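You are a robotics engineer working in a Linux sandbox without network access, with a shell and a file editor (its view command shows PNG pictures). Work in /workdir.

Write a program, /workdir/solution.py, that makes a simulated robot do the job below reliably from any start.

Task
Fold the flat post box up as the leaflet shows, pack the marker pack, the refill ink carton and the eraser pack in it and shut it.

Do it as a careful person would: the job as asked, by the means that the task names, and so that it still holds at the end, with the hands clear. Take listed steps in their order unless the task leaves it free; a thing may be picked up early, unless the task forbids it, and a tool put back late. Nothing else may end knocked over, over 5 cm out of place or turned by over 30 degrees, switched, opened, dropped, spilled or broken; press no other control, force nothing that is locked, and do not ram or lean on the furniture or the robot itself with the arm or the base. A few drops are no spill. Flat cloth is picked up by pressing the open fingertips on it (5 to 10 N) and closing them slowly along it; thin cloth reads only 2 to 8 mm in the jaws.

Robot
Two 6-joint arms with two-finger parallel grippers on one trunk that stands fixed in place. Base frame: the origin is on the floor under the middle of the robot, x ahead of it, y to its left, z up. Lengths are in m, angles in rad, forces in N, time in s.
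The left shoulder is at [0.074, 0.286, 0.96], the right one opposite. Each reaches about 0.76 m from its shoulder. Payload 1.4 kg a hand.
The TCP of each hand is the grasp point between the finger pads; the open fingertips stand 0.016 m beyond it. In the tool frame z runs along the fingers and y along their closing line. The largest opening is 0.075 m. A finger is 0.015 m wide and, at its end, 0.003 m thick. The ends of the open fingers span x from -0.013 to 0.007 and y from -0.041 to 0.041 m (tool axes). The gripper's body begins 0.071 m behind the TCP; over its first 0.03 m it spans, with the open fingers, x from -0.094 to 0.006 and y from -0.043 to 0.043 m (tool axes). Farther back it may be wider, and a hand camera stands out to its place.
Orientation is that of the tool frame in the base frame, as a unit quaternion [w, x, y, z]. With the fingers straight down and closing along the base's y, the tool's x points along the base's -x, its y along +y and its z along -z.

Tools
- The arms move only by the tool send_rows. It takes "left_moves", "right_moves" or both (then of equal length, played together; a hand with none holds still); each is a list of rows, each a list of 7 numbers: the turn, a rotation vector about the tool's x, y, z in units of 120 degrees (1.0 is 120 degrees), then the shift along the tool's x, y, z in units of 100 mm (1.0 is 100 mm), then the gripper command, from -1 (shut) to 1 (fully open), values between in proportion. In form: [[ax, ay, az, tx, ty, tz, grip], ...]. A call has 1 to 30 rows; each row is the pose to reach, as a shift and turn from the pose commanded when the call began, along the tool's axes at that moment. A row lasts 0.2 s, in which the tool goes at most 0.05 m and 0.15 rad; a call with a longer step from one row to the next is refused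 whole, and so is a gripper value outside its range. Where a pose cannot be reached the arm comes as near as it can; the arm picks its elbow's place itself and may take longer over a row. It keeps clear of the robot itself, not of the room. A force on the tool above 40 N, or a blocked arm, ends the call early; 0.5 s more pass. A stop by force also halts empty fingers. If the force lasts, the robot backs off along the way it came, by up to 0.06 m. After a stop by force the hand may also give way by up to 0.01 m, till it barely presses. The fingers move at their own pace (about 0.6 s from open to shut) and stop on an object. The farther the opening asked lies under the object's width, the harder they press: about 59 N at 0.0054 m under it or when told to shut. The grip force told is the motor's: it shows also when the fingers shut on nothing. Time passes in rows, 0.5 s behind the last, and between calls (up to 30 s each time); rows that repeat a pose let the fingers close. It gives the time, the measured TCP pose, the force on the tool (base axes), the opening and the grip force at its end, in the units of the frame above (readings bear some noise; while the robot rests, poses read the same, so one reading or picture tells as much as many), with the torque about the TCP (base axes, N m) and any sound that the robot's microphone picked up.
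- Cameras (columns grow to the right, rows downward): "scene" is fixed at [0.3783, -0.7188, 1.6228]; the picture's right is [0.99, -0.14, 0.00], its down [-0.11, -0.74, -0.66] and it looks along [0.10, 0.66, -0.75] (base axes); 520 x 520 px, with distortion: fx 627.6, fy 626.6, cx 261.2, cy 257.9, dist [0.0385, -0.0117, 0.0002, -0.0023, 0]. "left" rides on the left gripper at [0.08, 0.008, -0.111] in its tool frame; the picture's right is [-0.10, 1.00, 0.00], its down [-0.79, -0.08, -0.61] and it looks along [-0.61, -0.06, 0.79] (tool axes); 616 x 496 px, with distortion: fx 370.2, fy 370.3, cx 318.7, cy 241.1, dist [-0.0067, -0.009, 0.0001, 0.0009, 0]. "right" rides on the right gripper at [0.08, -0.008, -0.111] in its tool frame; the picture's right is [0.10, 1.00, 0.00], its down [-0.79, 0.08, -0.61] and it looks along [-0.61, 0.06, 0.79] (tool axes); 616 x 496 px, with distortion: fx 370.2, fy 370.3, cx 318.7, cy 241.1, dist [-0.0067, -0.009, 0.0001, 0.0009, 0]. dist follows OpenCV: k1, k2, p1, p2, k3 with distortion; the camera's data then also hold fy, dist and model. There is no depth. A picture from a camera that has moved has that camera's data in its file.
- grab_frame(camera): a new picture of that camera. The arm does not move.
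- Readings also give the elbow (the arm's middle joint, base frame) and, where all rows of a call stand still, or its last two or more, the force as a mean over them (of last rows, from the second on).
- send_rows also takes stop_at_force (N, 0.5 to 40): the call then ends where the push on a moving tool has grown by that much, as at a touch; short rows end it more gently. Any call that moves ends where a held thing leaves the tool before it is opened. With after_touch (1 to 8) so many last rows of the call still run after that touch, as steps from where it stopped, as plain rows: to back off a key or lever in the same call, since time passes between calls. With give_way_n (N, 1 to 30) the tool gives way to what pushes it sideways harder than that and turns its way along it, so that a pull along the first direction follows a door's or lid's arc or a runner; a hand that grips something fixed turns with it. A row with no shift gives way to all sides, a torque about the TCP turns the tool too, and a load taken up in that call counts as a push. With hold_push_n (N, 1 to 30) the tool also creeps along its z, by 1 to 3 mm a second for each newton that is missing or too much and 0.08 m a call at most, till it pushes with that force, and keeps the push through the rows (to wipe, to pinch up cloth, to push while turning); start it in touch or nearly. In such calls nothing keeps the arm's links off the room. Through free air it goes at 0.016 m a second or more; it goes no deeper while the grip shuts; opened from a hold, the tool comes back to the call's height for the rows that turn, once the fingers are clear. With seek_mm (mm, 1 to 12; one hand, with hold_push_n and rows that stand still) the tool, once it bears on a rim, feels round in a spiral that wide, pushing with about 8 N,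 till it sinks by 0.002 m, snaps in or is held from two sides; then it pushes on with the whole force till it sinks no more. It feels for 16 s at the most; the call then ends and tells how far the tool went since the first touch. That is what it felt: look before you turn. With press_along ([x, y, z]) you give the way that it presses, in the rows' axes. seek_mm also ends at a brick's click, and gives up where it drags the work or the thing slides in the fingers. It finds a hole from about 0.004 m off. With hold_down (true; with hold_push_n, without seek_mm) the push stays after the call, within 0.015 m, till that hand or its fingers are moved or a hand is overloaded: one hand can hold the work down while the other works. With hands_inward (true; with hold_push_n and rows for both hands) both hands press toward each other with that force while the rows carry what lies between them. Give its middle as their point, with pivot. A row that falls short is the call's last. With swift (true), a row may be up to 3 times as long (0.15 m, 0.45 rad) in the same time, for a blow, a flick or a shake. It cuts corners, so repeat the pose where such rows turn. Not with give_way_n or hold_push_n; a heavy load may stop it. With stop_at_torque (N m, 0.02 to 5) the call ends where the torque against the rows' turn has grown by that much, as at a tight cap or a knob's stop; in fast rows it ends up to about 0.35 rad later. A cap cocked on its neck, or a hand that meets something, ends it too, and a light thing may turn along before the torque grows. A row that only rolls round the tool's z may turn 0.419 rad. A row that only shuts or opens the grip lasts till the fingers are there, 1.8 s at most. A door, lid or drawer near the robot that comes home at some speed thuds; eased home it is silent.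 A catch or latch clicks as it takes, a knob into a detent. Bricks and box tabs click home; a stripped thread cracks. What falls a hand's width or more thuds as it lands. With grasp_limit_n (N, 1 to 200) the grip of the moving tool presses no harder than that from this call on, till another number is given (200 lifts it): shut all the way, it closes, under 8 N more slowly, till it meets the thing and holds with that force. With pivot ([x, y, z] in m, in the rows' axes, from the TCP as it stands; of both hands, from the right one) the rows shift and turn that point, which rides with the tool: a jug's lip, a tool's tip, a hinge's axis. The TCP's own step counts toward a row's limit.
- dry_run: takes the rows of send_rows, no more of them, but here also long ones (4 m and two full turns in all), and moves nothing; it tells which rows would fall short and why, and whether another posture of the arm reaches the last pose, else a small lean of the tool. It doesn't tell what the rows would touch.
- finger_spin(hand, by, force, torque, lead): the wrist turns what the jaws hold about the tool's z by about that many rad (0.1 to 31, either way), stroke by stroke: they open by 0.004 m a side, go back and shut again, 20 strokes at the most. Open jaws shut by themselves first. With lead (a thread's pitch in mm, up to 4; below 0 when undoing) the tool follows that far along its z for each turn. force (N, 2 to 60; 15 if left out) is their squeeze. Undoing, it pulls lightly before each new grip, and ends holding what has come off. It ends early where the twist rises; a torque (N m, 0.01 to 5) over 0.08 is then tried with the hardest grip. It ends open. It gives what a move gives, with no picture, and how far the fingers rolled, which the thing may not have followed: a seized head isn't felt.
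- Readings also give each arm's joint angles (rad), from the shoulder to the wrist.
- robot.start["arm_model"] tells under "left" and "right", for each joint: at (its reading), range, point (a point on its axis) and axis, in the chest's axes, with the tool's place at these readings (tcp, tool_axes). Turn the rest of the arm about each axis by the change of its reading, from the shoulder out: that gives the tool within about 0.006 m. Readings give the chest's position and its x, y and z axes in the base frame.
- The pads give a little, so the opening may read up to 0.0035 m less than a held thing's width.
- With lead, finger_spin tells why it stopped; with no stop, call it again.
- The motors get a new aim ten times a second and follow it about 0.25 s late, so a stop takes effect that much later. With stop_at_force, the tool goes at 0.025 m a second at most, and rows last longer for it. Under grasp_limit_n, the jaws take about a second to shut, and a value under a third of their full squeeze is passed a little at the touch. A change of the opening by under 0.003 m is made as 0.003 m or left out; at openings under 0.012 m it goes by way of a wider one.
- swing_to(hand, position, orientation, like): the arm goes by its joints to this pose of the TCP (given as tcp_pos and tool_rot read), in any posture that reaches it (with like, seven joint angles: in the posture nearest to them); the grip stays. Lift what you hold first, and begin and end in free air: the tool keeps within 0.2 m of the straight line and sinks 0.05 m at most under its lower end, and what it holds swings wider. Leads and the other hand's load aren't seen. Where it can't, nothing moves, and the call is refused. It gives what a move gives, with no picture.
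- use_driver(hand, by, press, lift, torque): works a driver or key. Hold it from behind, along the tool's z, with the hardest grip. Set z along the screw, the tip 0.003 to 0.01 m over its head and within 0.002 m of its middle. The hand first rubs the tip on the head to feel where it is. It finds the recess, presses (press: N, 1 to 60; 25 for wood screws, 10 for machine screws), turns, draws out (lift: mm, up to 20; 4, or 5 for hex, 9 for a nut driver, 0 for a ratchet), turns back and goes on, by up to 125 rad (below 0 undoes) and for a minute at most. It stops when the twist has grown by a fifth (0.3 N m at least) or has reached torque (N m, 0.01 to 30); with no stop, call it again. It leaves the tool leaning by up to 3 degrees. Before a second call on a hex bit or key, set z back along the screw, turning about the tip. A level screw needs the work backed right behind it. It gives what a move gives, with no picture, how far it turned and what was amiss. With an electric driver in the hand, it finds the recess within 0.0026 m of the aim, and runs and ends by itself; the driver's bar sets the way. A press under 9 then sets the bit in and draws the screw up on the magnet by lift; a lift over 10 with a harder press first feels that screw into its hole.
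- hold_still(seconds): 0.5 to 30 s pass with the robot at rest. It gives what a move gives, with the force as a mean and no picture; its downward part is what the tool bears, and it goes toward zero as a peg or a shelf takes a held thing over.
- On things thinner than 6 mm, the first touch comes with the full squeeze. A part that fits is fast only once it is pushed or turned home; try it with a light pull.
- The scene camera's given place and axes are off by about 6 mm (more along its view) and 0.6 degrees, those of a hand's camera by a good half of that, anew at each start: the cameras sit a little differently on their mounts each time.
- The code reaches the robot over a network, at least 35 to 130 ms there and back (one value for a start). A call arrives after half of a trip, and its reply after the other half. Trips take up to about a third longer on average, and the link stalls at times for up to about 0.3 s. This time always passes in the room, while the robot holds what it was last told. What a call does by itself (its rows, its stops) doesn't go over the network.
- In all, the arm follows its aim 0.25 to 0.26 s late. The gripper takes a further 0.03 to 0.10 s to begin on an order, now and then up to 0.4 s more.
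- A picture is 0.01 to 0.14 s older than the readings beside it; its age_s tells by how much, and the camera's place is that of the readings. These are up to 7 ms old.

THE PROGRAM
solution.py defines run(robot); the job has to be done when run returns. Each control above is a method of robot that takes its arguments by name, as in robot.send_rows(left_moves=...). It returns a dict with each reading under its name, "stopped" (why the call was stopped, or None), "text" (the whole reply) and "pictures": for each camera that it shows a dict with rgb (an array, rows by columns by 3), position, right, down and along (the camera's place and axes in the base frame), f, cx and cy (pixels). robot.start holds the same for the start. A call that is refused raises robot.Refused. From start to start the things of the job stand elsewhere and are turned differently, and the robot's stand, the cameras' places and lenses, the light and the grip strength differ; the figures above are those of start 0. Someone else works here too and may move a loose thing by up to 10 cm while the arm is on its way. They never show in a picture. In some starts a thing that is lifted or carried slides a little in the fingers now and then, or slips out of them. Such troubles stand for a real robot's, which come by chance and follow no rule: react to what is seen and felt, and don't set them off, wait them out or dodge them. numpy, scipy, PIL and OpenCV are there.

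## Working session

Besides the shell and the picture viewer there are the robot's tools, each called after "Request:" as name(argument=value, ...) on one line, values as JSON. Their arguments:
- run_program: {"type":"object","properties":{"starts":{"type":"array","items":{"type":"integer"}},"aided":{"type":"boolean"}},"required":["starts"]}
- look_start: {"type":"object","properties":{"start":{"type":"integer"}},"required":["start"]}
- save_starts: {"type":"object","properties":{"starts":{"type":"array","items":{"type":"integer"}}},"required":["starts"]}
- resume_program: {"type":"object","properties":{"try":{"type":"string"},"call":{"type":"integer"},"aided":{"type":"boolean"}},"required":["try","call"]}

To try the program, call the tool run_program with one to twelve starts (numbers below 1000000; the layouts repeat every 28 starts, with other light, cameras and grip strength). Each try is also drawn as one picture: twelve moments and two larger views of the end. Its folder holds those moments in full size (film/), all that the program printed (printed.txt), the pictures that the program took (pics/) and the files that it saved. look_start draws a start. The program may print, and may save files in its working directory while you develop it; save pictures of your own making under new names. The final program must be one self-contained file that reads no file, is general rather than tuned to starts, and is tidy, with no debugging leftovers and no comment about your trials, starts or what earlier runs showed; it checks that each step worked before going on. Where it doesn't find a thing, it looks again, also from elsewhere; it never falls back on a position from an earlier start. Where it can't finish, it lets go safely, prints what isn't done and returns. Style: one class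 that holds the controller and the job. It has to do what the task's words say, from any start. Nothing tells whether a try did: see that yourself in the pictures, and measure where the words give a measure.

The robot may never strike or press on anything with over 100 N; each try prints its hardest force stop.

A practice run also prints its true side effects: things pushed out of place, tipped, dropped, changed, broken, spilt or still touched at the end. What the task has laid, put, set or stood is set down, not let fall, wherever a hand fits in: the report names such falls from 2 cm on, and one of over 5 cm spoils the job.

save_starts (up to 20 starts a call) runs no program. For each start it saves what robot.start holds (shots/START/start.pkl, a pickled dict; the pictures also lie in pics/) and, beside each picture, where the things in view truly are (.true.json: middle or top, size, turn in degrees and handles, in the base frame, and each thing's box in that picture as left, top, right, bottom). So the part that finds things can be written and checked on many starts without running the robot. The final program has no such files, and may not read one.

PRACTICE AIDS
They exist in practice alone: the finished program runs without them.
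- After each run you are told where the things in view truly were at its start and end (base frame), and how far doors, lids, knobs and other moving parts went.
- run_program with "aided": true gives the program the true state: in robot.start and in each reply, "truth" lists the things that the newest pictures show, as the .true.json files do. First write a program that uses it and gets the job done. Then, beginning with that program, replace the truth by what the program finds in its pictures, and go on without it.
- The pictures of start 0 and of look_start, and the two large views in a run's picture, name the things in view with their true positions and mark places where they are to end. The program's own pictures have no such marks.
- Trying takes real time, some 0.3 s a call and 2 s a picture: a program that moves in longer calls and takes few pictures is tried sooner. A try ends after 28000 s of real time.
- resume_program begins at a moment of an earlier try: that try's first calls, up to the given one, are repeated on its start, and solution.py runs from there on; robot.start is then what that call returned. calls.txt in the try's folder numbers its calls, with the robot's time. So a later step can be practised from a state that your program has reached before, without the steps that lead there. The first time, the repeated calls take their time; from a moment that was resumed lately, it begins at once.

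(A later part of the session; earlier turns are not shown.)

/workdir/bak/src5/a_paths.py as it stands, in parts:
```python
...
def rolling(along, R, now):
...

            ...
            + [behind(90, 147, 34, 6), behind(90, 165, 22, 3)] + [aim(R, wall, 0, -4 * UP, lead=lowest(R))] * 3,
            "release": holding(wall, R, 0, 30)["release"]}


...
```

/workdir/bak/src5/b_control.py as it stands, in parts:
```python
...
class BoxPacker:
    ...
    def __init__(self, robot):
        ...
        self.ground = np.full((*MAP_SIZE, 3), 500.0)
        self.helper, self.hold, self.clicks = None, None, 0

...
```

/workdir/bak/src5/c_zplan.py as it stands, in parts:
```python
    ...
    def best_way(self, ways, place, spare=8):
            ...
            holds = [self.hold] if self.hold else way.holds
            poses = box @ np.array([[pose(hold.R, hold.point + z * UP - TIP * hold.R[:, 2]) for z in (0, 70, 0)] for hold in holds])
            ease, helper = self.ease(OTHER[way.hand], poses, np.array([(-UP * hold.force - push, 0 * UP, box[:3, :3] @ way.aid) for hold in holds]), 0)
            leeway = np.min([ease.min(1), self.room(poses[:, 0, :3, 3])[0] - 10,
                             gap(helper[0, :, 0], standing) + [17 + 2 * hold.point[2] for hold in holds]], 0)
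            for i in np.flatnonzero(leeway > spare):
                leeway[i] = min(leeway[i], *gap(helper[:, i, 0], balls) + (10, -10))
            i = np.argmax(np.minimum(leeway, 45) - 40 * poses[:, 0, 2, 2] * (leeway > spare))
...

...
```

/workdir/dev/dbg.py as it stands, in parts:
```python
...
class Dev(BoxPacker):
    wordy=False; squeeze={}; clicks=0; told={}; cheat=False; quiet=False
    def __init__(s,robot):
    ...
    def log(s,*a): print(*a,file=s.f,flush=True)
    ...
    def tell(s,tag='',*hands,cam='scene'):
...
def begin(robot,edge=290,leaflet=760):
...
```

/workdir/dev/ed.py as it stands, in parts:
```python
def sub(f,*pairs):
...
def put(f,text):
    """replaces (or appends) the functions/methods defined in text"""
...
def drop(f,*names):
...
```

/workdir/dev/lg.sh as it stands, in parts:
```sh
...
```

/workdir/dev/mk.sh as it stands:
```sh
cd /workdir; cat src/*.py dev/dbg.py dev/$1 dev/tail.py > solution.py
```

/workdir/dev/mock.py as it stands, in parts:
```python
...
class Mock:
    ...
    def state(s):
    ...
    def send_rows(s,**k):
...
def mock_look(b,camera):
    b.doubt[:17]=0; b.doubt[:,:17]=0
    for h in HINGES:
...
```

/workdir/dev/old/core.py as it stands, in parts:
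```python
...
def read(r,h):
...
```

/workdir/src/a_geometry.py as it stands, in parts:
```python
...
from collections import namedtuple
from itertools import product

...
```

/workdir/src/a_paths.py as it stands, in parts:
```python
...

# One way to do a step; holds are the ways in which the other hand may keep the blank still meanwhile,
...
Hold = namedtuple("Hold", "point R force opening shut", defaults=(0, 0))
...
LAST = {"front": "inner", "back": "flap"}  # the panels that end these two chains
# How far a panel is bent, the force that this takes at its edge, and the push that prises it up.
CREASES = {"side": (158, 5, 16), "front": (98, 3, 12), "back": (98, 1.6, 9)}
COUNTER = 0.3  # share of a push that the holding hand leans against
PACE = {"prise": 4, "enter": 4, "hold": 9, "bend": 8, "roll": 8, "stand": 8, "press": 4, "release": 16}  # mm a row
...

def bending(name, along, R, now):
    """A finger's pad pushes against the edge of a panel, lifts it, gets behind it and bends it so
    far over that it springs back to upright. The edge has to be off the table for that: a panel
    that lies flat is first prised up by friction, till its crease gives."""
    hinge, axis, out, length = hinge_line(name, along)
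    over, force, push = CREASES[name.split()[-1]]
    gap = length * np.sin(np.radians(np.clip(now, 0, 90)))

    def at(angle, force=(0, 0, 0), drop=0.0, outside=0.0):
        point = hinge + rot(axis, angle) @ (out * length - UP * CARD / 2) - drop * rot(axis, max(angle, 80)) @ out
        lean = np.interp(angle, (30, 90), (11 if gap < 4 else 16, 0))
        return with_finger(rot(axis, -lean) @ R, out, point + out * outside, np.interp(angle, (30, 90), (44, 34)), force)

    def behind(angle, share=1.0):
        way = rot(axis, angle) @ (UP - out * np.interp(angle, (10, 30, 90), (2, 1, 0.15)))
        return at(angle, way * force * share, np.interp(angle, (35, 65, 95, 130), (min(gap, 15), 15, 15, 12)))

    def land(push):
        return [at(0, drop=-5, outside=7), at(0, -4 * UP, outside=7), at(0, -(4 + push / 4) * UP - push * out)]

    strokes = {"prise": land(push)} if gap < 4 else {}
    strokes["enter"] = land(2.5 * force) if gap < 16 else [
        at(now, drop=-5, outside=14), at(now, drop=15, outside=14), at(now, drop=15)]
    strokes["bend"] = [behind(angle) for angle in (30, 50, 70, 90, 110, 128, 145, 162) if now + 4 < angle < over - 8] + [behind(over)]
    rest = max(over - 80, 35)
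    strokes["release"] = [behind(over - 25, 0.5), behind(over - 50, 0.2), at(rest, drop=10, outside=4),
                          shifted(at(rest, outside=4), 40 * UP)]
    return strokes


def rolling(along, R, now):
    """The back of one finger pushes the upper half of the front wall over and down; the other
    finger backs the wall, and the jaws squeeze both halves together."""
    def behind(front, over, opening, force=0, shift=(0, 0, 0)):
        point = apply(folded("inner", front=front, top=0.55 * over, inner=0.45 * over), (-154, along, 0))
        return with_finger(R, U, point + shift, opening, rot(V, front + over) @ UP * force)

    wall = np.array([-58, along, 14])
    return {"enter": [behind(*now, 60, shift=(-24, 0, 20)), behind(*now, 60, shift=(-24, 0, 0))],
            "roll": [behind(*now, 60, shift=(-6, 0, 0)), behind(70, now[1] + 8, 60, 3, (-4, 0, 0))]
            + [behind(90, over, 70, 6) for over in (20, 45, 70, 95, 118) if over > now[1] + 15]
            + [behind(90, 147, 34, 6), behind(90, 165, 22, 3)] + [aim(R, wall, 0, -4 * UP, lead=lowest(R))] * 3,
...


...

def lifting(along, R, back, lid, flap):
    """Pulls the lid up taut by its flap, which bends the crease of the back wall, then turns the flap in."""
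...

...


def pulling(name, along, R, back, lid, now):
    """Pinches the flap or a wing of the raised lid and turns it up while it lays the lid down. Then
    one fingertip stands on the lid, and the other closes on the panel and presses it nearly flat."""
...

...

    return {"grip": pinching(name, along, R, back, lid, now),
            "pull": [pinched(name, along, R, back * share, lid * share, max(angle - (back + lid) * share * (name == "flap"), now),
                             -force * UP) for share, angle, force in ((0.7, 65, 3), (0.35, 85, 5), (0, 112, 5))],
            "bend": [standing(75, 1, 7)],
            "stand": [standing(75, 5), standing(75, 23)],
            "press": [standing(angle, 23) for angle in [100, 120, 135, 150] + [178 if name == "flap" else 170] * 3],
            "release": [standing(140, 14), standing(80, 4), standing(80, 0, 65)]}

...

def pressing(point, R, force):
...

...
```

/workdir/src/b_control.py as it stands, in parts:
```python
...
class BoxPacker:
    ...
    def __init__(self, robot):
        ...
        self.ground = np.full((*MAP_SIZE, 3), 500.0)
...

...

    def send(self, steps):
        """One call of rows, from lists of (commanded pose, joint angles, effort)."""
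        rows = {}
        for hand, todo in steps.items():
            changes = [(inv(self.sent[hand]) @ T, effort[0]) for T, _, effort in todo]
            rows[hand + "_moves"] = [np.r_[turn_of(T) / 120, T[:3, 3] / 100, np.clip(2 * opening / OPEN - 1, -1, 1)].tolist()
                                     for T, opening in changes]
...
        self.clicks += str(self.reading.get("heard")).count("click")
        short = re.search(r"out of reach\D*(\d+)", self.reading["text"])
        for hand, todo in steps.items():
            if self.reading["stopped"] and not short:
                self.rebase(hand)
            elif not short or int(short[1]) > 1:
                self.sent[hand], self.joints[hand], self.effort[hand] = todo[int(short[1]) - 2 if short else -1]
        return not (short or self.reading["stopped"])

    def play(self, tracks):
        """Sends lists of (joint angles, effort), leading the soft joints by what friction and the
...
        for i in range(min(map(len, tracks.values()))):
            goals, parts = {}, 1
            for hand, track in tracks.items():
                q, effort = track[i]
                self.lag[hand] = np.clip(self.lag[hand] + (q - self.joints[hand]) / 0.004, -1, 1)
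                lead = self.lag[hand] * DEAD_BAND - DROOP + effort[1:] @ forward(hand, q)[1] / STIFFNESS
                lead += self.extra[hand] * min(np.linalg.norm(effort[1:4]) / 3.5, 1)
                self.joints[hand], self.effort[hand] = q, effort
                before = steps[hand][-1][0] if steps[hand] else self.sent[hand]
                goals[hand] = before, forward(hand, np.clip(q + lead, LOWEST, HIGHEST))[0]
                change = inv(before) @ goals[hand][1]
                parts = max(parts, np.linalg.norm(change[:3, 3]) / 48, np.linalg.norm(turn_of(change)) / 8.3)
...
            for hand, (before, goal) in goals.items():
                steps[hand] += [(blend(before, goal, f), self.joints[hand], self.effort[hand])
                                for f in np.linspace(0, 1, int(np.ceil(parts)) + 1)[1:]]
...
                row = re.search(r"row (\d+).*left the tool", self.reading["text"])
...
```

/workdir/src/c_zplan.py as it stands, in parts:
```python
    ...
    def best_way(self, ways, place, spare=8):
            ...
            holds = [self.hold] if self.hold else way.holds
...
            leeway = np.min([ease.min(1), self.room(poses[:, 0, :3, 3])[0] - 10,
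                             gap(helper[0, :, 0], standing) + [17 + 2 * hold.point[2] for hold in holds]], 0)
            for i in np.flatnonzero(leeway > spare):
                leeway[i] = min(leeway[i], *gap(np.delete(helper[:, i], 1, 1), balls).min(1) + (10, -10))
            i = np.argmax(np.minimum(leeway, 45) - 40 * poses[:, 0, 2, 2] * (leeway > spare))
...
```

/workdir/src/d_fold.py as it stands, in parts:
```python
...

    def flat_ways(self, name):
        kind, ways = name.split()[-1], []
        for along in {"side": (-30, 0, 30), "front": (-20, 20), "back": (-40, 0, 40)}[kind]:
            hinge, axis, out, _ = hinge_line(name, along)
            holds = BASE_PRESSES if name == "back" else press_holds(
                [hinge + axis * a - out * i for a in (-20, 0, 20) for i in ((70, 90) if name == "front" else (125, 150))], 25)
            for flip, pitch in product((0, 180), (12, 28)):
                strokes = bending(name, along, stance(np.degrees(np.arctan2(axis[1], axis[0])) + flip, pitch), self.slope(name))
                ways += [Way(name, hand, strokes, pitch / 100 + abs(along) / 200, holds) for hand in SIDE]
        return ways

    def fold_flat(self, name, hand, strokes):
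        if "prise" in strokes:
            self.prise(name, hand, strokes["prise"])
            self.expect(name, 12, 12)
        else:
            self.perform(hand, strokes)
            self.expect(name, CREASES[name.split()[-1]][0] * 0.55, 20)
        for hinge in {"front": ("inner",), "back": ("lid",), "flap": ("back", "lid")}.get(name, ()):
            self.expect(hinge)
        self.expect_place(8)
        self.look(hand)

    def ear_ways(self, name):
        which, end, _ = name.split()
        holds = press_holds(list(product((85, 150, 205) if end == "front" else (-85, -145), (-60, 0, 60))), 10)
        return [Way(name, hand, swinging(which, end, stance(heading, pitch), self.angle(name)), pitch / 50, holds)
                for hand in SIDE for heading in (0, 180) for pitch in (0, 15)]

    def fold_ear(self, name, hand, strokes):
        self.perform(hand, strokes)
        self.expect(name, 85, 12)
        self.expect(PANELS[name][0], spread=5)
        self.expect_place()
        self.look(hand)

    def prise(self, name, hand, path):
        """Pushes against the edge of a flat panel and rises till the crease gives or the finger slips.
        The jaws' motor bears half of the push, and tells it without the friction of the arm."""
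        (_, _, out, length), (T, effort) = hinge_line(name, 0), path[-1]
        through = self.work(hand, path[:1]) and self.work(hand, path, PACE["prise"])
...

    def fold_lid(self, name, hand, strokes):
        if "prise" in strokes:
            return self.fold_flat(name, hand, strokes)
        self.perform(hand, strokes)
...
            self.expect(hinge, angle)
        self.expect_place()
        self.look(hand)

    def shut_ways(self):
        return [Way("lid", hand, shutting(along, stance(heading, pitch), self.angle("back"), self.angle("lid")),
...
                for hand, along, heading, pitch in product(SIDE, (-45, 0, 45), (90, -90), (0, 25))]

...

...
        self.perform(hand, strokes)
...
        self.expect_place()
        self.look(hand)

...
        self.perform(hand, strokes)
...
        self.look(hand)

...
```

```bash
cd /workdir && cat > /tmp/e.py <<'E'
exec(open('/workdir/dev/ed.py').read())
put('src/b_control.py','''
    def send(self, steps):
        """One call of rows, from lists of (commanded pose, joint angles, effort). A panel that
        snaps away under a finger ends a call as if something had been dropped: it is taken up again."""
        rows = {}
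        for hand, todo in steps.items():
            changes = [(inv(self.sent[hand]) @ T, effort[0]) for T, _, effort in todo]
            rows[hand + "_moves"] = [np.r_[turn_of(T) / 120, T[:3, 3] / 100, np.clip(2 * opening / OPEN - 1, -1, 1)].tolist()
                                     for T, opening in changes]
        self.reading = self.robot.send_rows(**rows, **self.squeeze)
        self.squeeze = {}
        self.clicks += str(self.reading.get("heard")).count("click")
        short = re.search(r"out of reach\\D*(\\d+)", self.reading["text"])
        for hand, todo in steps.items():
            if self.reading["stopped"] and not short:
                self.rebase(hand)
            elif not short or int(short[1]) > 1:
                self.sent[hand], self.joints[hand], self.effort[hand] = todo[int(short[1]) - 2 if short else -1]
        return not (short or self.reading["stopped"])

    def play(self, tracks):
        """Sends lists of (joint angles, effort), leading the soft joints by what friction and the
        wanted force take. Returns whether the robot got through them."""
        steps, origins = {hand: [] for hand in tracks}, []
        for i in range(min(map(len, tracks.values()))):
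            goals, parts = {}, 1
            for hand, track in tracks.items():
                q, effort = track[i]
                self.lag[hand] = np.clip(self.lag[hand] + (q - self.joints[hand]) / 0.004, -1, 1)
                lead = self.lag[hand] * DEAD_BAND - DROOP + effort[1:] @ forward(hand, q)[1] / STIFFNESS
                lead += self.extra[hand] * min(np.linalg.norm(effort[1:4]) / 3.5, 1)
                self.joints[hand], self.effort[hand] = q, effort
                before = steps[hand][-1][0] if steps[hand] else self.sent[hand]
                goals[hand] = before, forward(hand, np.clip(q + lead, LOWEST, HIGHEST))[0]
                change = inv(before) @ goals[hand][1]
                parts = max(parts, np.linalg.norm(change[:3, 3]) / 48, np.linalg.norm(turn_of(change)) / 8.3)
            origins += [i] * int(np.ceil(parts))
            for hand, (before, goal) in goals.items():
                steps[hand] += [(blend(before, goal, f), self.joints[hand], self.effort[hand])
                                for f in np.linspace(0, 1, int(np.ceil(parts)) + 1)[1:]]
        for i in range(0, len(origins), 30):
            if not self.send({hand: todo[i:i + 30] for hand, todo in steps.items()}):
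                # A panel that gives way between the fingers ends the call too; that is no reason to stop.
                row = re.search(r"row (\\d+).*left the tool", self.reading["text"])
                return bool(row) and self.play({hand: track[origins[i + int(row[1]) - 1]:] for hand, track in tracks.items()})
        return True
''')
sub('src/b_control.py',''' A panel that
        snaps away under a finger ends a call as if something had been dropped: it is taken up again."""''','"""',
"self.helper, self.hold, self.clicks = None, None, 0","self.helper, self.hold, self.clicks, self.squeeze = None, None, 0, {}")
sub('src/a_paths.py','''may keep the blank still meanwhile,
# and aid is a push that it has to be able to give afterwards.
Way = namedtuple("Way", "name hand strokes cost holds aid", defaults=(0.0, (), np.zeros(3)))''','''may keep the blank still meanwhile,
# and aid gives the strokes that it has to make after such a hold.
Way = namedtuple("Way", "name hand strokes cost holds aid", defaults=(0.0, (), lambda hold: {}))''',
'''"release": holding(wall, R, 0, 30)["release"]}''','''"release": [aim(R, wall + z * UP, 30, lead=lowest(R)) for z in (0, 0, 75)]}''')
put('src/a_paths.py','''
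def pressing(point, R, force):
    """Presses down with the shut fingers."""
    def at(height, force=0):
        return aim(R, point + height * UP, 0, -force * UP, lead=lowest(R))

    return {"press": [at(12), at(0, force / 3), at(0, force), at(0, force)], "release": [at(3), at(50)]}


def shutting(along, R, back, lid):
    """The shut fingers lift the lid by its front corner, then push low on it, so that the back wall
    stands up before the lid comes down. From half way on they sink straight down, or the box would slide."""
    def at(back, lid, far, force=0.0, drag=0.3, shift=(0, 0, 0)):
        Q = rot(V, np.interp(back + lid, (110, 145), (35, 24))) @ R
        u, v, z = apply(folded("lid", back=back, lid=lid), (109.6 + far, along, 0)) + shift
        return aim(Q, np.array([u, v, max(z, 2)]), 0, rot(-V, back + lid) @ (UP + U * drag) * force, lead=lowest(Q))

    if back + lid < 65:
        strokes = {"enter": [at(back, lid, 113, shift=(40, 0, 10)), at(back, lid, 113, shift=(26, 0, -16)),
                             at(back, lid, 113, 1, -0.5, (-4, 0, -16))],
                   "raise": [at(max(back, 35), max(lid, 25), 85, 2), at(65, max(lid, 22), 38, 3)]}
    else:
        strokes = {"enter": [at(back, lid, 30, shift=(45, 0, 20)), at(back, lid, 22, shift=(14, 0, 0))],
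                   "raise": [at(80, lid, 22, 4)]}
    return {**strokes, "bend": [at(90, max(lid, 28), 36, 6), at(90, max(lid, 45), 38, 7)],
            "slide": [at(90, max(lid, 45), 50, 4), at(90, max(lid, 47), 64, 3)], "sink": [at(90, 90, 42, 15, 0)]}


def tucking(hold):
    """The back of the shut fingers that held the box pushes the flap in, past the front wall."""
    R = rot(V, 32) @ hold.R

    def at(u, z, force=0.0):
        return aim(R, np.array([u, hold.point[1], z]), 0, force * U, lead=lowest(R))

    return {"enter": [at(-110, 85), at(-104, 66)], "push": [at(-76, 66, 1), at(-62, 64, 3), at(-55, 62, 5)],
            "follow": [at(-55, 58, 5)], "release": [at(-70, 66), at(-100, 110)]}
''')
sub('src/c_zplan.py','''            poses = box @ np.array([[pose(hold.R, hold.point + z * UP - TIP * hold.R[:, 2]) for z in (0, 70, 0)] for hold in holds])
            ease, helper = self.ease(OTHER[way.hand], poses, np.array([(-UP * hold.force - push, 0 * UP, box[:3, :3] @ way.aid) for hold in holds]), 0)
''','''            paths = [[aim(hold.R, hold.point, 0, -UP * hold.force - push @ box[:3, :3]), aim(hold.R, hold.point + 70 * UP, 0),
                      *sum(way.aid(hold).values(), [])] for hold in holds]
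            poses, efforts = (np.array([[point[i] for point in path] for path in paths]) for i in (0, 1))
            poses = box @ poses
            ease, helper = self.ease(OTHER[way.hand], poses, efforts[..., 1:4] @ box[:3, :3].T, 0)
''','''*gap(helper[:, i, 0], balls) + (10, -10))''','''*gap(np.delete(helper[:, i], 1, 1), balls).min(1) + (10, -10))''')
drop('src/d_fold.py','fold')
put('src/d_fold.py','''
    def fold_lid(self, name, hand, strokes):
        if "prise" in strokes:
            return self.fold_flat(name, hand, strokes)
        self.perform(hand, strokes)
        for hinge, angle in ({"back": 8, "lid": 10, "flap": 50} if name == "back" else {"back": 12, "lid": 12, name: 85}).items():
            self.expect(hinge, angle)
        self.expect_place()
        self.look(hand)

    def shut_ways(self):
        return [Way("lid", hand, shutting(along, stance(heading, pitch), self.angle("back"), self.angle("lid")),
                    pitch / 100 + abs(along) / 200, RIM_PRESSES, tucking)
                for hand, along, heading, pitch in product(SIDE, (-45, 0, 45), (90, -90), (0, 25))]

    def roll_ways(self, name):
        now = self.angle("front"), self.angle("top") + self.angle("inner")
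        holds = press_holds(list(product((28, 45), (-40, 0, 40))), 15) + [self.hold] * bool(self.hold)
        return [Way(name, hand, rolling(along, stance(heading, pitch), now), abs(pitch - 20) / 100 + abs(along) / 100, holds)
                for hand, along, heading, pitch in product(SIDE, (-15, 0, 15), (90, -90), (5, 30))]

    def roll(self, name, hand, strokes):
        self.perform(hand, strokes)
        for hinge, angle in {"front": 88, "top": 78, "inner": 100}.items():
            self.expect(hinge, angle, 20)
        for hinge in ("side", "front ear"):
            for which in SIDE:
                self.expect(f"{which} {hinge}", 89, 3)
        self.expect_place()
        self.look(hand)

    def press(self, u, v, z, force):
        ways = [Way("top", hand, pressing(np.array([u, v, z]), stance(heading, pitch), force), pitch / 100)
                for hand, heading, pitch in product(SIDE, range(0, 360, 45), (0, 25))]
        _, hand, strokes = self.prepare(ways)
        self.perform(hand, strokes)
        self.expect_place(4)
        self.look(hand)

    def lock_front(self):
        """Presses the doubled front wall down till both of its tabs have clicked into the base."""
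        for v in (0, 45, -45):
            self.press(-57.5, v, 52, 19)
            if self.clicks >= 2:
                for hinge, angle in {"front": 89.5, "top": 84, "inner": 95, "left side": 90, "right side": 90}.items():
                    self.expect(hinge, angle, 1)
                return
        raise RuntimeError("the tabs of the front wall did not click home")

    def fold(self, names, least, ways_for, act, measure=None):
        """Works on these panels till each rests at about that angle at least."""
        tries = dict.fromkeys(names, 0)
        while todo := [name for name in names if (measure or self.angle)(name) < least - 2 * tries[name]]:
            if max(tries[name] for name in todo) >= 6:
                raise RuntimeError("could not fold the " + " and the ".join(todo))
            options = [ways_for(name) for name in todo]
            name, hand, strokes = self.prepare(sum(options, []), options)
            tries[name] += 1
            self.log(self.n, "==", name)
            act(name, hand, strokes)

    def fold_box(self):
        self.fold([which + " side" for which in SIDE], 80, self.flat_ways, self.fold_flat)
        self.fold([name for name in NAMES if "ear" in name], 79, self.ear_ways, self.fold_ear)
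        self.fold(["front"], 38, self.flat_ways, self.fold_flat)
        self.fold(["inner"], 240, self.roll_ways, self.roll, self.turn)
        self.lock_front()
        self.fold(["back"], 42, self.lid_ways, self.fold_lid, lambda _: self.angle("flap"))
        self.fold([which + " wing" for which in SIDE], 84, self.lid_ways, self.fold_lid)

    def turn(self, name):
        """By how much a panel is turned with all the hinges that carry it."""
        return self.state[FOLDS] @ CARRIED[NAMES.index(name)]

    def lid_slope(self, hand):
        """How far the lid is from shut, by the fingertips that rest on it."""
        u, _, z = self.fingertips(hand)
        return np.degrees(np.arctan2(z - 52, 61.6 - u))

    def lower_lid(self, hand, slope):
        T = self.tool(hand)
        tips = apply(T, TIP * UP)
        for _ in range(14):
            if self.lid_slope(hand) < slope + 1.5:
                break
            tips = tips - UP * np.clip((self.lid_slope(hand) - slope) / 2.5, 1.5, 4)
            self.work(hand, [aim(T[:3, :3], tips, 0, -3.5 * UP)], 4)

    def shut(self):
        """One hand brings the lid down; the other holds the box, then pushes the flap in."""
        _, hand, strokes = self.prepare(self.shut_ways())
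        helper, tuck = self.helper, tucking(self.hold)
        self.work(hand, strokes["enter"] + strokes["raise"], 8)
        for point in strokes["bend"]:
            self.work(hand, [point], 8)
            self.insist(hand, 2, 30)
        self.reading = self.robot.hold_still(seconds=6)
        self.tell("half", hand, helper)
        self.extra[hand] *= 0
        self.work(hand, strokes["slide"], 6)
        self.lower_lid(hand, min(self.lid_slope(hand) - 4, 39))
        self.let_go()
        self.tell("free", hand, helper)
        self.lower_lid(hand, 29)
        self.move({helper: tuck["enter"]}, 8)
        self.expect("back", 89, 2)
        self.expect("lid", 90 - self.lid_slope(hand), 4.5)
        self.expect("flap", spread=5)
        self.look(helper)
        self.lower_lid(hand, (self.lid_slope(hand) + self.turn("lid") - 180) / 2 + 26)
        self.tell("low", hand, helper)
        self.move({helper: tuck["push"]}, 4)
        self.insist(helper, 2, 20)
        self.tell("tuck", hand, helper)
        R, (u, v, z) = self.tool(hand)[:3, :3], self.fingertips(hand)
        for force in (10, 14, 18, 22):
            if self.lid_slope(hand) > 14:
                self.move({hand: [aim(R, np.array([u - 2, v, z - 7]), 0, -force * UP)], helper: tuck["follow"]}, 4)
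                self.tell("in", hand, helper)
        self.move({hand: [aim(R, self.fingertips(hand), 0, -7 * UP)], helper: tuck["release"]})
        for force in (8, 11, 14, 18):
            if self.lid_slope(hand) > 0:
                self.move({hand: [aim(R, np.array([u - 4, v, 50]), 0, -force * UP)]}, 4)
                self.tell("home", hand)
        self.reading = self.robot.hold_still(seconds=15)
        self.move({hand: [shifted((self.tool(hand), [0]), height * UP) for height in (2, 8, 90)]})
        self.settle(hand)
        self.settle(helper)
        for hinge in ("back", "lid", "flap"):
            self.expect(hinge, 88, 15)
        self.expect_place()
        self.look(helper)
        self.tell("end", hand)
''')
sub('dev/dbg.py',"wordy=False;","wordy=False; squeeze={};")
E
python /tmp/e.py; cat > dev/x.py <<'E'
def run(robot):
    b=begin(robot); b.fold_box(); b.shut()
E
sh dev/mk.sh x.py; time python dev/mock.py 0 | cut -c1-150 | tail -40
```

```text
way left side left [ 0.2 -0.2 -1. ] [-20.  -58.5   2.8] [ 0.   0.4 -0.9]
6 == left side
way left side left [ 0.2 -0.3 -0.9] [-20.  -58.5   2.8] [ 0.   0.4 -0.9]
12 == left side
carry to [390.7  78.5  -2.3] left 0 
way right side right [ 0.2  0.2 -1. ] [ 0.  33.5  2.8] [ 0.6 -0.1 -0.8]
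41 == right side
way right side right [ 0.2  0.3 -0.9] [ 0.  33.5  2.8] [ 0.6 -0.1 -0.8]
47 == right side
way right front ear right [-0.  0. -1.] [150.   60.    2.8] [ 0.2 -0.5 -0.8]
73 == right front ear
carry to [440.7 103.5  81.7] left 0 
way left back ear left [ 0. -0. -1.] [-145.     0.     2.8] [ 0.4  0.2 -0.9]
91 == left back ear
way right back ear left [-0.2 -0.1 -1. ] [-145.     0.     2.8] [ 0.4  0.2 -0.9]
98 == right back ear
carry to [440.7 103.5  93.7] left 0 
way left front ear right [-0.2 -0.1 -1. ] [150.  -60.    2.8] [-0. -0. -1.]
114 == left front ear
way front right [ 0.2 -0.5 -0.9] [28.4  0.   2.8] [-0.5 -0.2 -0.8]
126 == front
way front right [ 0.2 -0.5 -0.8] [28.4  0.   2.8] [-0.5 -0.2 -0.8]
133 == front
way inner right [ 0.  -0.5 -0.9] [28.4  0.   2.8] [-0.5 -0.2 -0.8]
145 == inner
way top left [-0.  0. -1.] None None
way top left [-0.  0. -1.] None None
way top left [-0.4  0.  -0.9] None None
CRASH RuntimeError('the tabs of the front wall did not click home') [('run', 1473), ('run', 1469), ('fold_box', 1308), ('lock_front', 1289)]
 mock ok 167 calls 304.0 s
real	0m14.908s
user	0m14.119s
sys	0m0.880s
```

```bash
cd /workdir && sed -i 's/^    b.doubt\[:17\]=0; b.doubt\[:,:17\]=0/    b.doubt[:17]=0; b.doubt[:,:17]=0; b.clicks=2/' dev/mock.py && python dev/mock.py 0 | cut -c1-150 | tail -12
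```

```text
164 == back
way back left [-0.7 -0.1 -0.7] [ 20.  -30.    2.8] [ 0.4 -0.2 -0.9]
171 == back
carry to [540.7  78.5 117.7] left 2 
way left wing left [-0.2 -0.7 -0.7] [-58   0  28] [-0.  -0.6 -0.8]
188 == left wing
carry to [515.7  78.5 153.7] left 0 
way right wing left [-0.2  0.6 -0.7] [-58  55  28] [-0.  -0.6 -0.8]
208 == right wing
carry to [440.7  78.5 117.7] left 3 
way lid left [-0.6 -0.  -0.8] [-55.5  40.   53. ] [ 0.5 -0.5 -0.7]
 mock ok 246 calls 482.0 s
```

Request:
run_program(starts=[0], aided=true)

```text
start 0: the program ran to its end; ended at 472 s after 291 calls; force stops 0; side effects: post box is still touched; post box left back ear is still touched; picture: runs/064_start0/film.png
truly, at the start (base frame, m): flat post box middle [0.441, 0.028, 0.741], turned -80.0 degrees; marker pack middle [0.481, -0.239, 0.758], turned 106.0 degrees; flat post box inside top [0.442, 0.029, 0.743], turned -80.0 degrees; refill ink carton middle [0.568, -0.238, 0.76], turned 99.0 degrees; eraser pack middle [0.639, -0.19, 0.757], turned 111.0 degrees; flat post box inner wall middle [0.303, 0.005, 0.741], turned to -0.0 degrees (shut 90.0, open 0.0); flat post box wall top middle [0.329, 0.009, 0.741], turned to -0.0 degrees (shut 90.0, open 0.0); flat post box front wall middle [0.356, 0.014, 0.741], turned to -0.0 degrees (shut 90.0, open 0.0); flat post box left front ear middle [0.335, 0.128, 0.741], turned to -0.0 degrees (shut 90.0, open 0.0); flat post box right front ear middle [0.374, -0.1, 0.741], turned to -0.0 degrees (shut 90.0, open 0.0); flat post box left side middle [0.421, 0.142, 0.741], turned to 0.0 degrees (shut 90.0, open 0.0); flat post box right side middle [0.46, -0.086, 0.741], turned to 0.0 degrees (shut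 90.0, open 0.0); flat post box back wall middle [0.525, 0.043, 0.741], turned to -0.0 degrees (shut 90.0, open 0.0); flat post box left back ear middle [0.505, 0.156, 0.741], turned to 0.0 degrees (shut 90.0, open 0.0); flat post box right back ear middle [0.544, -0.071, 0.741], turned to 0.0 degrees (shut 90.0, open 0.0); flat post box lid middle [0.605, 0.056, 0.741], turned to -0.0 degrees (shut 90.0, open 0.0)
truly, at the end (base frame, m): flat post box middle [0.426, 0.113, 0.741], turned 0.0 degrees; marker pack middle [0.481, -0.239, 0.758], turned 106.0 degrees; flat post box inside top [0.426, 0.115, 0.743], turned 0.0 degrees; refill ink carton middle [0.568, -0.238, 0.76], turned 99.0 degrees; eraser pack middle [0.639, -0.19, 0.757], turned 111.0 degrees; flat post box left back ear middle [0.359, 0.176, 0.768], turned to 81.1 degrees (shut 90.0, open 0.0); flat post box back wall middle [0.427, 0.199, 0.741], turned to 0.0 degrees (shut 90.0, open 0.0); flat post box left side middle [0.332, 0.113, 0.766], turned to 84.1 degrees (shut 90.0, open 0.0); flat post box right back ear middle [0.493, 0.173, 0.768], turned to 86.0 degrees (shut 90.0, open 0.0); flat post box inner wall middle [0.426, -0.019, 0.766], turned to 6.1 degrees (shut 90.0, open 0.0); flat post box left front ear middle [0.361, 0.053, 0.768], turned to 86.0 degrees (shut 90.0, open 0.0); flat post box wall top middle [0.426, 0.001, 0.748], turned to 31.5 degrees (shut 90.0, open 0.0); flat post box right side middle [0.52, 0.113, 0.766], turned to 84.8 degrees (shut 90.0, open 0.0); flat post box front wall middle [0.426, 0.027, 0.744], turned to 4.8 degrees (shut 90.0, open 0.0); flat post box right front ear middle [0.491, 0.052, 0.768], turned to 85.7 degrees (shut 90.0, open 0.0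); flat post box lid middle [0.427, 0.279, 0.742], turned to 0.2 degrees (shut 90.0, open 0.0)
truly, parts that move: flat post box inner wall turns from 90 (shut) to 0 (open) degrees: -0 at the start, -0 to 19.9 on the way, 6.1 at the end; flat post box wall top turns from 90 (shut) to 0 (open) degrees: -0 at the start, -0 to 61.7 on the way, 31.5 at the end; flat post box front wall turns from 90 (shut) to 0 (open) degrees: -0 at the start, -4.3 to 18.6 on the way, 4.8 at the end; flat post box left front ear turns from 90 (shut) to 0 (open) degrees: -0 at the start, -28.4 to 162.9 on the way, 86 at the end; flat post box right front ear turns from 90 (shut) to 0 (open) degrees: -0 at the start, -32 to 163.1 on the way, 85.7 at the end; flat post box left side turns from 90 (shut) to 0 (open) degrees: 0 at the start, 0 to 147.2 on the way, 84.1 at the end; flat post box right side turns from 90 (shut) to 0 (open) degrees: 0 at the start, 0 to 148.3 on the way, 84.8 at the end; flat post box back wall turns from 90 (shut) to 0 (open) degrees: -0 at the start, -3.3 to 1.3 on the way, 0 at the end
```

```bash
cd /workdir && sh dev/lg.sh | grep -vE " (release|grip|enter|swing|stand|pull) " | cut -c1-170
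```

```text
19:19:30
2 look l 0.86 [4.5 -0. 0.2] 
way left side left [0.2 -0.2 -1. ] [-20. -33.5 2.8] [0.2 0.4 -0.9]
9 look l 0.84 [3.3 -3.4 0.3] 
10 == left side
18 16/10:0 20/12:-0 23/15:-0 24/16:1 24/15:10 25/12:35 l [0.9 94.8 42.4] F [2 15 6] w45/6N [441. 29. 10.] ls=48
20 look l 0.85 [3.9 -1.9 0.6] ls=41(42)
way left side left [0.2 -0.2 -1. ] [-20. -33.5 2.8] [0.2 0.4 -0.9]
22 look l 0.83 [4. -2.1 0.4] 
23 == left side
52 look l 0.75 [3.5 -1.2 0.3] ls=82(83) lfe=0(-10) lbe=-0(-10)
carry to [394.5 128. -1.8] left 0 
way right side right [0.5 0.2 -0.9] [0. 33.5 2.8] [0.4 -0.4 -0.8]
67 == right side
75 16/9:0 21/11:0 24/14:0 26/14:4 27/15:17 28/0:94 r [-30.1 11.3 105.5] F [3 6 -1] w44/0N [393. 129. -3.] rs=33
77 look r 0.80 [-0.9 -1.5 -0.1] rs=31(33)
way right side right [0.5 0.2 -0.8] [0. 33.5 2.8] [0.4 -0.4 -0.8]
80 == right side
108 look r 0.70 [-1.9 -4.4 0.2] rs=85(84) rfe=0(-13) rbe=-0(-13)
way right front ear right [-0.2 0.1 -1. ] [150. 60. 2.8] [0.2 -0.5 -0.8]
117 look r 0.85 [-3.5 -0.5 0.4] 
118 == right front ear
127 look r 0.83 [-5.1 -1.4 0.3] rs=87(85) rfe=86(86)
carry to [419.3 101.3 81.3] left 0 
way left back ear left [0. -0. -1.] [-145. 0. 2.8] [0.4 0.2 -0.9]
144 == left back ear
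153 look l 0.76 [-0.6 -1.1 0.2] ls=77(84) lbe=89(86)
way right back ear left [-0.2 -0.1 -1. ] [-145. 0. 2.8] [0.4 0.2 -0.9]
156 == right back ear
165 look l 0.80 [-0.9 -1.4 0.2] rs=83(85) rbe=89(86)
carry to [421.1 120.8 92.2] left 3 
169 look l 0.78 [-4.4 -3.4 -0.2] 
173 look l 0.78 [-3.3 -1.2 0.2] 
way left front ear right [-0.2 -0.1 -1. ] [150. -60. 2.8] [-0. -0. -1.]
180 == left front ear
189 look r 0.69 [-2.3 -0.4 -0.2] ls=84(84) lfe=88(86)
way front right [0.2 -0.5 -0.9] [28.4 20. 2.8] [-0.4 -0.2 -0.9]
197 look r 0.70 [-3.4 -0. 0.3] 
198 == front
206 12/9:0 14/8:1 17/11:0 18/10:8 19/12:28 20/4:53 r [-84. 26.7 60.8] F [-6 -2 -2] w44/2N [424. 117. 91.] inner=20 top=62 front=19 lbe=84
208 look r 0.72 [-6.4 1.4 -0.3] front=7(4) top=0(32) inner=35(6) lbe=88(83)
way front right [0.2 -0.5 -0.8] [28.4 20. 2.8] [-0.4 -0.2 -0.9]
211 == front
224 look r 0.77 [-1.6 -1.6 -0.1] front=5(5) inner=8(6)
way front right [0.2 -0.5 -0.8] [28.4 20. 2.8] [-0.4 -0.2 -0.9]
227 == front
243 look r 0.75 [-2.2 -1.6 -0. ] front=6(7) inner=9(7)
way front right [0.2 -0.5 -0.8] [28.4 20. 2.8] [-0.4 -0.2 -0.9]
246 == front
258 look r 0.76 [-1.8 -1.7 -0.2] front=5(5) inner=8(6)
way front right [0.2 -0.5 -0.8] [28.4 20. 2.8] [-0.4 -0.2 -0.9]
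261 == front
275 look r 0.75 [-2.4 -1.6 -0.1] front=6(7) inner=9(7)
way front right [0.2 -0.5 -0.8] [28.4 20. 2.8] [-0.4 -0.2 -0.9]
278 == front
291 look r 0.76 [-2.3 -1.7 -0.1] front=5(5) inner=8(6)
CRASH RuntimeError('could not fold the front') [('run', 1473), ('run', 1469), ('fold_box', 1306), ('fold', 1296)]
```

```bash
cd /workdir && cat > /tmp/e.py <<'E'
exec(open('/workdir/dev/ed.py').read())
sub('src/a_paths.py','''# How far a panel is bent, the force that this takes at its edge, and the push that prises it up.
CREASES = {"side": (158, 5, 16), "front": (98, 3, 12), "back": (98, 1.6, 9)}
''','''PRISE = {"left side": 16, "right side": 16, "front": 12, "back": 9}  # the push that lifts a flat edge
''','def bending(name, along, R, now):','''def at_edge(name, along, R, angle, lean, force=(0, 0, 0), drop=0.0, outside=0.0):
    """A waypoint with a finger's pad at the free edge of a panel, its tip lower by drop."""
    hinge, axis, out, length = hinge_line(name, along)
    point = hinge + rot(axis, angle) @ (out * length - UP * CARD / 2) - drop * rot(axis, max(angle, 80)) @ out
    return with_finger(rot(axis, -np.interp(angle, (30, 90), (lean, 0))) @ R, out, point + out * outside,
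                       np.interp(angle, (30, 90), (44, 34)), force)


def landing(name, along, R, lean, push):
    """A fingertip slides along the table against the edge of a panel that lies flat."""
    out = hinge_line(name, along)[2]
    return [at_edge(name, along, R, 0, lean, drop=-5, outside=7), at_edge(name, along, R, 0, lean, -4 * UP, outside=7),
            at_edge(name, along, R, 0, lean, -(4 + push / 4) * UP - push * out)]


def bending(name, along, R, now):''','def lifting(along, R, back, lid, flap):','''def withdrawing(rest):
    return [rest] + [shifted(rest, -far * rest[0][:3, 2], 36) for far in (0, 4, 60)]


def erecting(along, R, *now):
    """Pulls the front wall upright by its inner half."""
    def held(front, over, force=0):
        return pinched("inner", along, R, front, over / 2, over / 2, rot(V, front) @ (UP - 0.6 * U) * force)

    return {"grip": pinching("inner", along, R, *now), "bend": [held(25, 30, 5), held(60, 20, 5), held(90, 22, 6)],
            "release": withdrawing(held(50, 25))}


def lifting(along, R, back, lid, flap):''')
put('src/a_paths.py','''
def bending(name, along, R, now):
    """A finger's pad lifts the edge of a side, gets behind it and bends it so far over that it
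    springs back to upright."""
    _, axis, out, length = hinge_line(name, along)
    gap, at = length * np.sin(np.radians(np.clip(now, 0, 90))), partial(at_edge, name, along, R, lean=16)

    def behind(angle, force=5.0):
        way = rot(axis, angle) @ (UP - out * np.interp(angle, (10, 30, 90), (2, 1, 0.15)))
        return at(angle, force=way * force, drop=np.interp(angle, (35, 65, 95, 130), (min(gap, 15), 15, 15, 12)))

    return {"enter": landing(name, along, R, 16, 12) if gap < 16 else [
                at(now, drop=-5, outside=14), at(now, drop=15, outside=14), at(now, drop=15)],
            "bend": [behind(angle) for angle in (30, 50, 70, 90, 110, 128, 145, 158) if angle > now + 4],
            "release": [behind(133, 2.5), behind(108, 1), at(78, drop=10, outside=4), shifted(at(78, outside=4), 40 * UP)]}


def chained(name, first, second, angle):
    """Pose of a panel that hangs on two others, for the angles of the three hinges."""
    parent = PANELS[name][0]
    return folded(name, **{PANELS[parent][0]: first, parent: second, name: angle})


def pinched(name, along, R, first, second, angle, force=(0, 0, 0), opening=0):
    """A waypoint with the last panel of a chain between the fingers."""
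    hinge, _, out, _ = hinge_line(name, along)
    T = chained(name, first, second, angle)
    tilt = Rotation.align_vectors([T[:3, 2]], [-out])[0].as_matrix()
    return aim(tilt @ R, apply(T, hinge + 24 * out), opening, force, lead=lowest(R))


def pinching(name, along, R, first, second, now):
    """Brings one finger under the last panel of a chain, and pinches it."""
    hinge, _, out, length = hinge_line(name, along)
    angle = np.clip(now, *np.array([42, 125]) - (first + second) * ("wing" not in name))
    shut = [pinched(name, along, R, first, second, angle, opening=opening) for opening in (14, 0, 0)]

    def under(far):
        u, v, z = apply(chained(name, first, second, now), hinge + far * out - 13 * UP)
        return with_finger(shut[0][0][:3, :3], out, (u, v, max(z, 0)), 44, -3 * UP * (z < 0))

    return [under(length + 20), under(length - 6)] + shut


def lifting(along, R, *now):
    """Pulls the lid up taut by its flap, which bends the crease of the back wall, then turns the flap in."""
    def held(back, lid, flap, pull=0, press=0):
        return pinched("flap", along, R, back, lid, flap, rot(-V, back + lid) @ U * pull - press * UP)

    return {"grip": pinching("flap", along, R, *now),
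            "raise": [held(18, 30, 0, 2), held(22, 50, 0, 5), held(58, 17, 0, 8), held(58, 17, 0, 8)],
            "turn": [held(40, 20, 0), held(10, 12, 60, press=3), held(0, 0, 112, press=5), held(0, 0, 112, press=5)],
            "release": withdrawing(held(5, 7, 60))}
''')
sub('src/a_geometry.py','from itertools','from functools import partial\nfrom itertools')
drop('src/d_fold.py','lid_ways','fold_lid','slope')
put('src/d_fold.py','''
    def flat_ways(self, name):
        """Ways to raise a side, the front or the back. An edge that lies on the table is prised up first."""
        ways, last = [], LAST.get(name, name)
        for along in {"front": (-20, 20), "back": (-40, 0, 40)}.get(name, (-30, 0, 30)):
            hinge, axis, out, length = hinge_line(name, along)
            flat = apply(self.panel(last), hinge + out * length)[2] < (11 if name in LAST else 5.4)
            holds = BASE_PRESSES if name == "back" else press_holds(
                [hinge + axis * a - out * i for a in (-20, 0, 20) for i in ((70, 90) if name == "front" else (125, 150))], 25)
            for flip, pitch in product((0, 180), (12, 28)):
                R = stance(np.degrees(np.arctan2(axis[1], axis[0])) + flip, pitch)
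                strokes = {"prise": landing(name, along, R, 11, PRISE[name])} if flat else {}
                if name in LAST:
                    strokes.update((lifting if name == "back" else erecting)(along, R, *self.chain(last)))
                else:
                    strokes.update(bending(name, along, R, self.angle(name)))
                ways += [Way(name, hand, strokes, pitch / 100 + abs(along) / 200, holds) for hand in SIDE]
        return ways

    def fold_flat(self, name, hand, strokes):
        hinges = [hinge for hinge in HINGES if carries(hinge, LAST.get(name, name))]
        if "prise" in strokes:
            self.prise(name, hand, strokes["prise"])
            angles = (12, 10, 5)
        else:
            self.perform(hand, strokes)
            angles = {"front": (45, 15, 8), "back": (8, 10, 50)}.get(name, (80,))
        for hinge, angle in zip(hinges, angles):
            self.expect(hinge, angle, 12 + angle / 10)
        self.expect_place(8)
        self.look(hand)

    def chain(self, name):
        """The angles of the hinges that carry a panel."""
        return self.state[FOLDS][CARRIED[NAMES.index(name)]]

    def wing_ways(self, name):
        return [Way(name, hand, pulling(name, 5, stance(flip, pitch), *self.chain(name)), pitch / 100, BASE_PRESSES + FRONT_GRIPS)
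                for hand, flip, pitch in product(SIDE, (0, 180), (5, 25))]

    def fold_wing(self, name, hand, strokes):
        self.perform(hand, strokes)
        for hinge, angle in {"back": 12, "lid": 12, name: 85}.items():
            self.expect(hinge, angle)
        self.expect_place()
        self.look(hand)
''')
sub('src/d_fold.py','self.fold(["back"], 42, self.lid_ways, self.fold_lid,','self.fold(["back"], 42, self.flat_ways, self.fold_flat,','84, self.lid_ways, self.fold_lid','84, self.wing_ways, self.fold_wing')
sub('src/a_paths.py','Pinches the flap or a wing of the raised lid','Pinches a wing of the raised lid','''max(angle - (back + lid) * share * (name == "flap"), now),
                             -force * UP) for''','''max(angle, now), -force * UP)
                     for''','[100, 120, 135, 150] + [178 if name == "flap" else 170] * 3','(100, 120, 135, 150, 170, 170, 170)')
E
python /tmp/e.py; sh dev/mk.sh x.py; python dev/mock.py 064 208 | cut -c1-150 | tail -14
```

```text
way top left [ 0.  0. -1.] None None
carry to [424.4 116.6  78.8] left 0 
way back left [-0.2 -0.5 -0.9] [20.  30.   2.8] [ 0.5  0.  -0.9]
261 == back
way back left [-0.7 -0.5 -0.6] [20.  30.   2.8] [ 0.5  0.  -0.9]
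268 == back
carry to [549.4  66.6 150.8] left 0 
way right wing left [-0.5  0.5 -0.7] [-58  55  28] [-0.  -0.6 -0.8]
286 == right wing
way left wing left [-0.5 -0.5 -0.7] [-58  55  28] [-0.  -0.6 -0.8]
296 == left wing
carry to [474.4  66.6 126.8] left 1 
way lid left [-0.6 -0.  -0.8] [-55.5  40.   53. ] [ 0.5 -0.5 -0.7]
 mock ok 333 calls 265.2 s
```

Request:
resume_program(try="064_start0", call=208, aided=true)

```text
start 0: the program ran to its end; ended at 542 s after 75 calls; force stops 0; side effects: none; picture: runs/065_start0/film.png
truly, at the start (base frame, m): flat post box middle [0.441, 0.028, 0.741], turned -80.0 degrees; marker pack middle [0.481, -0.239, 0.758], turned 106.0 degrees; flat post box inside top [0.442, 0.029, 0.743], turned -80.0 degrees; refill ink carton middle [0.568, -0.238, 0.76], turned 99.0 degrees; eraser pack middle [0.639, -0.19, 0.757], turned 111.0 degrees; flat post box inner wall middle [0.303, 0.005, 0.741], turned to -0.0 degrees (shut 90.0, open 0.0); flat post box wall top middle [0.329, 0.009, 0.741], turned to -0.0 degrees (shut 90.0, open 0.0); flat post box front wall middle [0.356, 0.014, 0.741], turned to -0.0 degrees (shut 90.0, open 0.0); flat post box left front ear middle [0.335, 0.128, 0.741], turned to -0.0 degrees (shut 90.0, open 0.0); flat post box right front ear middle [0.374, -0.1, 0.741], turned to -0.0 degrees (shut 90.0, open 0.0); flat post box left side middle [0.421, 0.142, 0.741], turned to 0.0 degrees (shut 90.0, open 0.0); flat post box right side middle [0.46, -0.086, 0.741], turned to 0.0 degrees (shut 90.0, open 0.0); flat post box back wall middle [0.525, 0.043, 0.741], turned to -0.0 degrees (shut 90.0, open 0.0); flat post box left back ear middle [0.505, 0.156, 0.741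], turned to 0.0 degrees (shut 90.0, open 0.0); flat post box right back ear middle [0.544, -0.071, 0.741], turned to 0.0 degrees (shut 90.0, open 0.0); flat post box lid middle [0.605, 0.056, 0.741], turned to -0.0 degrees (shut 90.0, open 0.0)
truly, at the end (base frame, m): flat post box middle [0.429, 0.195, 0.742], turned -154.0 degrees; marker pack middle [0.481, -0.239, 0.758], turned 106.0 degrees; flat post box inside top [0.429, 0.194, 0.743], turned -154.0 degrees; refill ink carton middle [0.568, -0.238, 0.76], turned 99.0 degrees; eraser pack middle [0.639, -0.19, 0.757], turned 111.0 degrees; flat post box inner wall middle [0.398, 0.258, 0.792], turned to 62.0 degrees (shut 90.0, open 0.0); flat post box right front ear middle [0.344, 0.221, 0.768], turned to 86.1 degrees (shut 90.0, open 0.0); flat post box wall top middle [0.388, 0.279, 0.781], turned to 49.8 degrees (shut 90.0, open 0.0); flat post box front wall middle [0.395, 0.265, 0.76], turned to 48.9 degrees (shut 90.0, open 0.0); flat post box right side middle [0.344, 0.155, 0.766], turned to 85.2 degrees (shut 90.0, open 0.0); flat post box left front ear middle [0.461, 0.278, 0.768], turned to 86.1 degrees (shut 90.0, open 0.0); flat post box right back ear middle [0.396, 0.109, 0.768], turned to 78.2 degrees (shut 90.0, open 0.0); flat post box left side middle [0.513, 0.236, 0.766], turned to 84.2 degrees (shut 90.0, open 0.0); flat post box left back ear middle [0.516, 0.17, 0.768], turned to 83.4 degrees (shut 90.0, open 0.0); flat post box back wall middle [0.466, 0.118, 0.742], turned to -0.0 degrees (shut 90.0, open 0.0); flat post box lid middle [0.501, 0.046, 0.742], turned to 0.0 degrees (shut 90.0, open 0.0)
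truly, parts that move: flat post box inner wall turns from 90 (shut) to 0 (open) degrees: -0 at the start, -0 to 108.6 on the way, 62 at the end; flat post box wall top turns from 90 (shut) to 0 (open) degrees: -0 at the start, -0 to 79.4 on the way, 49.8 at the end; flat post box front wall turns from 90 (shut) to 0 (open) degrees: -0 at the start, -4.3 to 90.6 on the way, 48.9 at the end; flat post box left front ear turns from 90 (shut) to 0 (open) degrees: -0 at the start, -28.4 to 162.9 on the way, 86.1 at the end; flat post box right front ear turns from 90 (shut) to 0 (open) degrees: -0 at the start, -32 to 163.1 on the way, 86.1 at the end; flat post box left side turns from 90 (shut) to 0 (open) degrees: 0 at the start, 0 to 147.2 on the way, 84.2 at the end; flat post box right side turns from 90 (shut) to 0 (open) degrees: 0 at the start, 0 to 148.3 on the way, 85.2 at the end; flat post box back wall turns from 90 (shut) to 0 (open) degrees: -0 at the start, -3.3 to 1.3 on the way, -0 at the end
```

```bash
cd /workdir && sh dev/lg.sh | grep -vE " (release|swing|stand|pull) " | cut -c1-150
```

```text
19:30:17
resumed 064_start0 208
carry to [424.4 41.6 18.8] right 48 [424.4 166.6 -41.2]
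212 look r 0.74 [-6.1 1.9 -0.1] 
217 look r 0.81 [-4. 0.9 -0.2] 
carry to [426.8 192.2 -64.6] left 8 
way front left [0.7 0.2 -0.7] [28.4 -20. 2.8] [-0.2 0.4 -0.9]
232 look l 0.77 [-5.8 -0.5 -0.2] 
233 == front
236 grip l [-133.2 -14.1 28.1] F [-1 0 3] w2/59N [430. 194. -65.] inner=7 top=32 front=7 rbe=84
242 look l 0.68 [-2.2 -1.1 0.2] front=41(44) top=17?(25) inner=16?(4) rbe=88(82)
way inner left [0. 0.5 -0.9] [28.4 -20. 2.8] [-0.2 0.4 -0.9]
245 == inner
248 enter l [-171.4 0. 73.7] F [-1 -1 3] w60/0N [431. 197. -65.] 
251 roll l [-59.2 3.6 18.2] F [0 -2 5] w8/59N [432. 199. -64.] inner=109 top=72 front=90 lfe=90 rfe=90 ls=88 rs=88 rbe=80
254 look l 0.75 [-3.6 -1.3 0.2] front=90(90) top=78?(70) inner=100?(109)
way top left [0. 0. -1.] None None
258 look l 0.64 [-2.7 -2.3 -0.4] front=91(51) top=70(49) inner=109(62)
262 press l [-54.4 -5.3 50.9] F [1 1 21] w0/40N [429. 196. -64.] inner=74 top=48 front=52 ls=90 rs=90 rbe=78
265 look l 0.77 [-3.5 -1.2 -0.2] 
way top left [0. 0. -1.] None None
267 look l 0.75 [-3.2 -0.7 -0.1] 
271 press l [-57.5 39.7 50.7] F [0 -2 20] w0/40N [429. 195. -64.] inner=74 lfe=88 rfe=88 ls=90 rs=90
way top left [0. 0. -1.] None None
280 press l [-58.3 -49.1 51.7] F [1 1 22] w0/40N [429. 195. -64.] inner=71 top=52 lfe=88 rfe=88 ls=90 rs=90
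283 look l 0.76 [-4.3 -0.1 -0.3] 
CRASH RuntimeError('the tabs of the front wall did not click home') [('run', 1489), ('run', 1485), ('fold_box', 1309), ('lock_front', 1290)]
```

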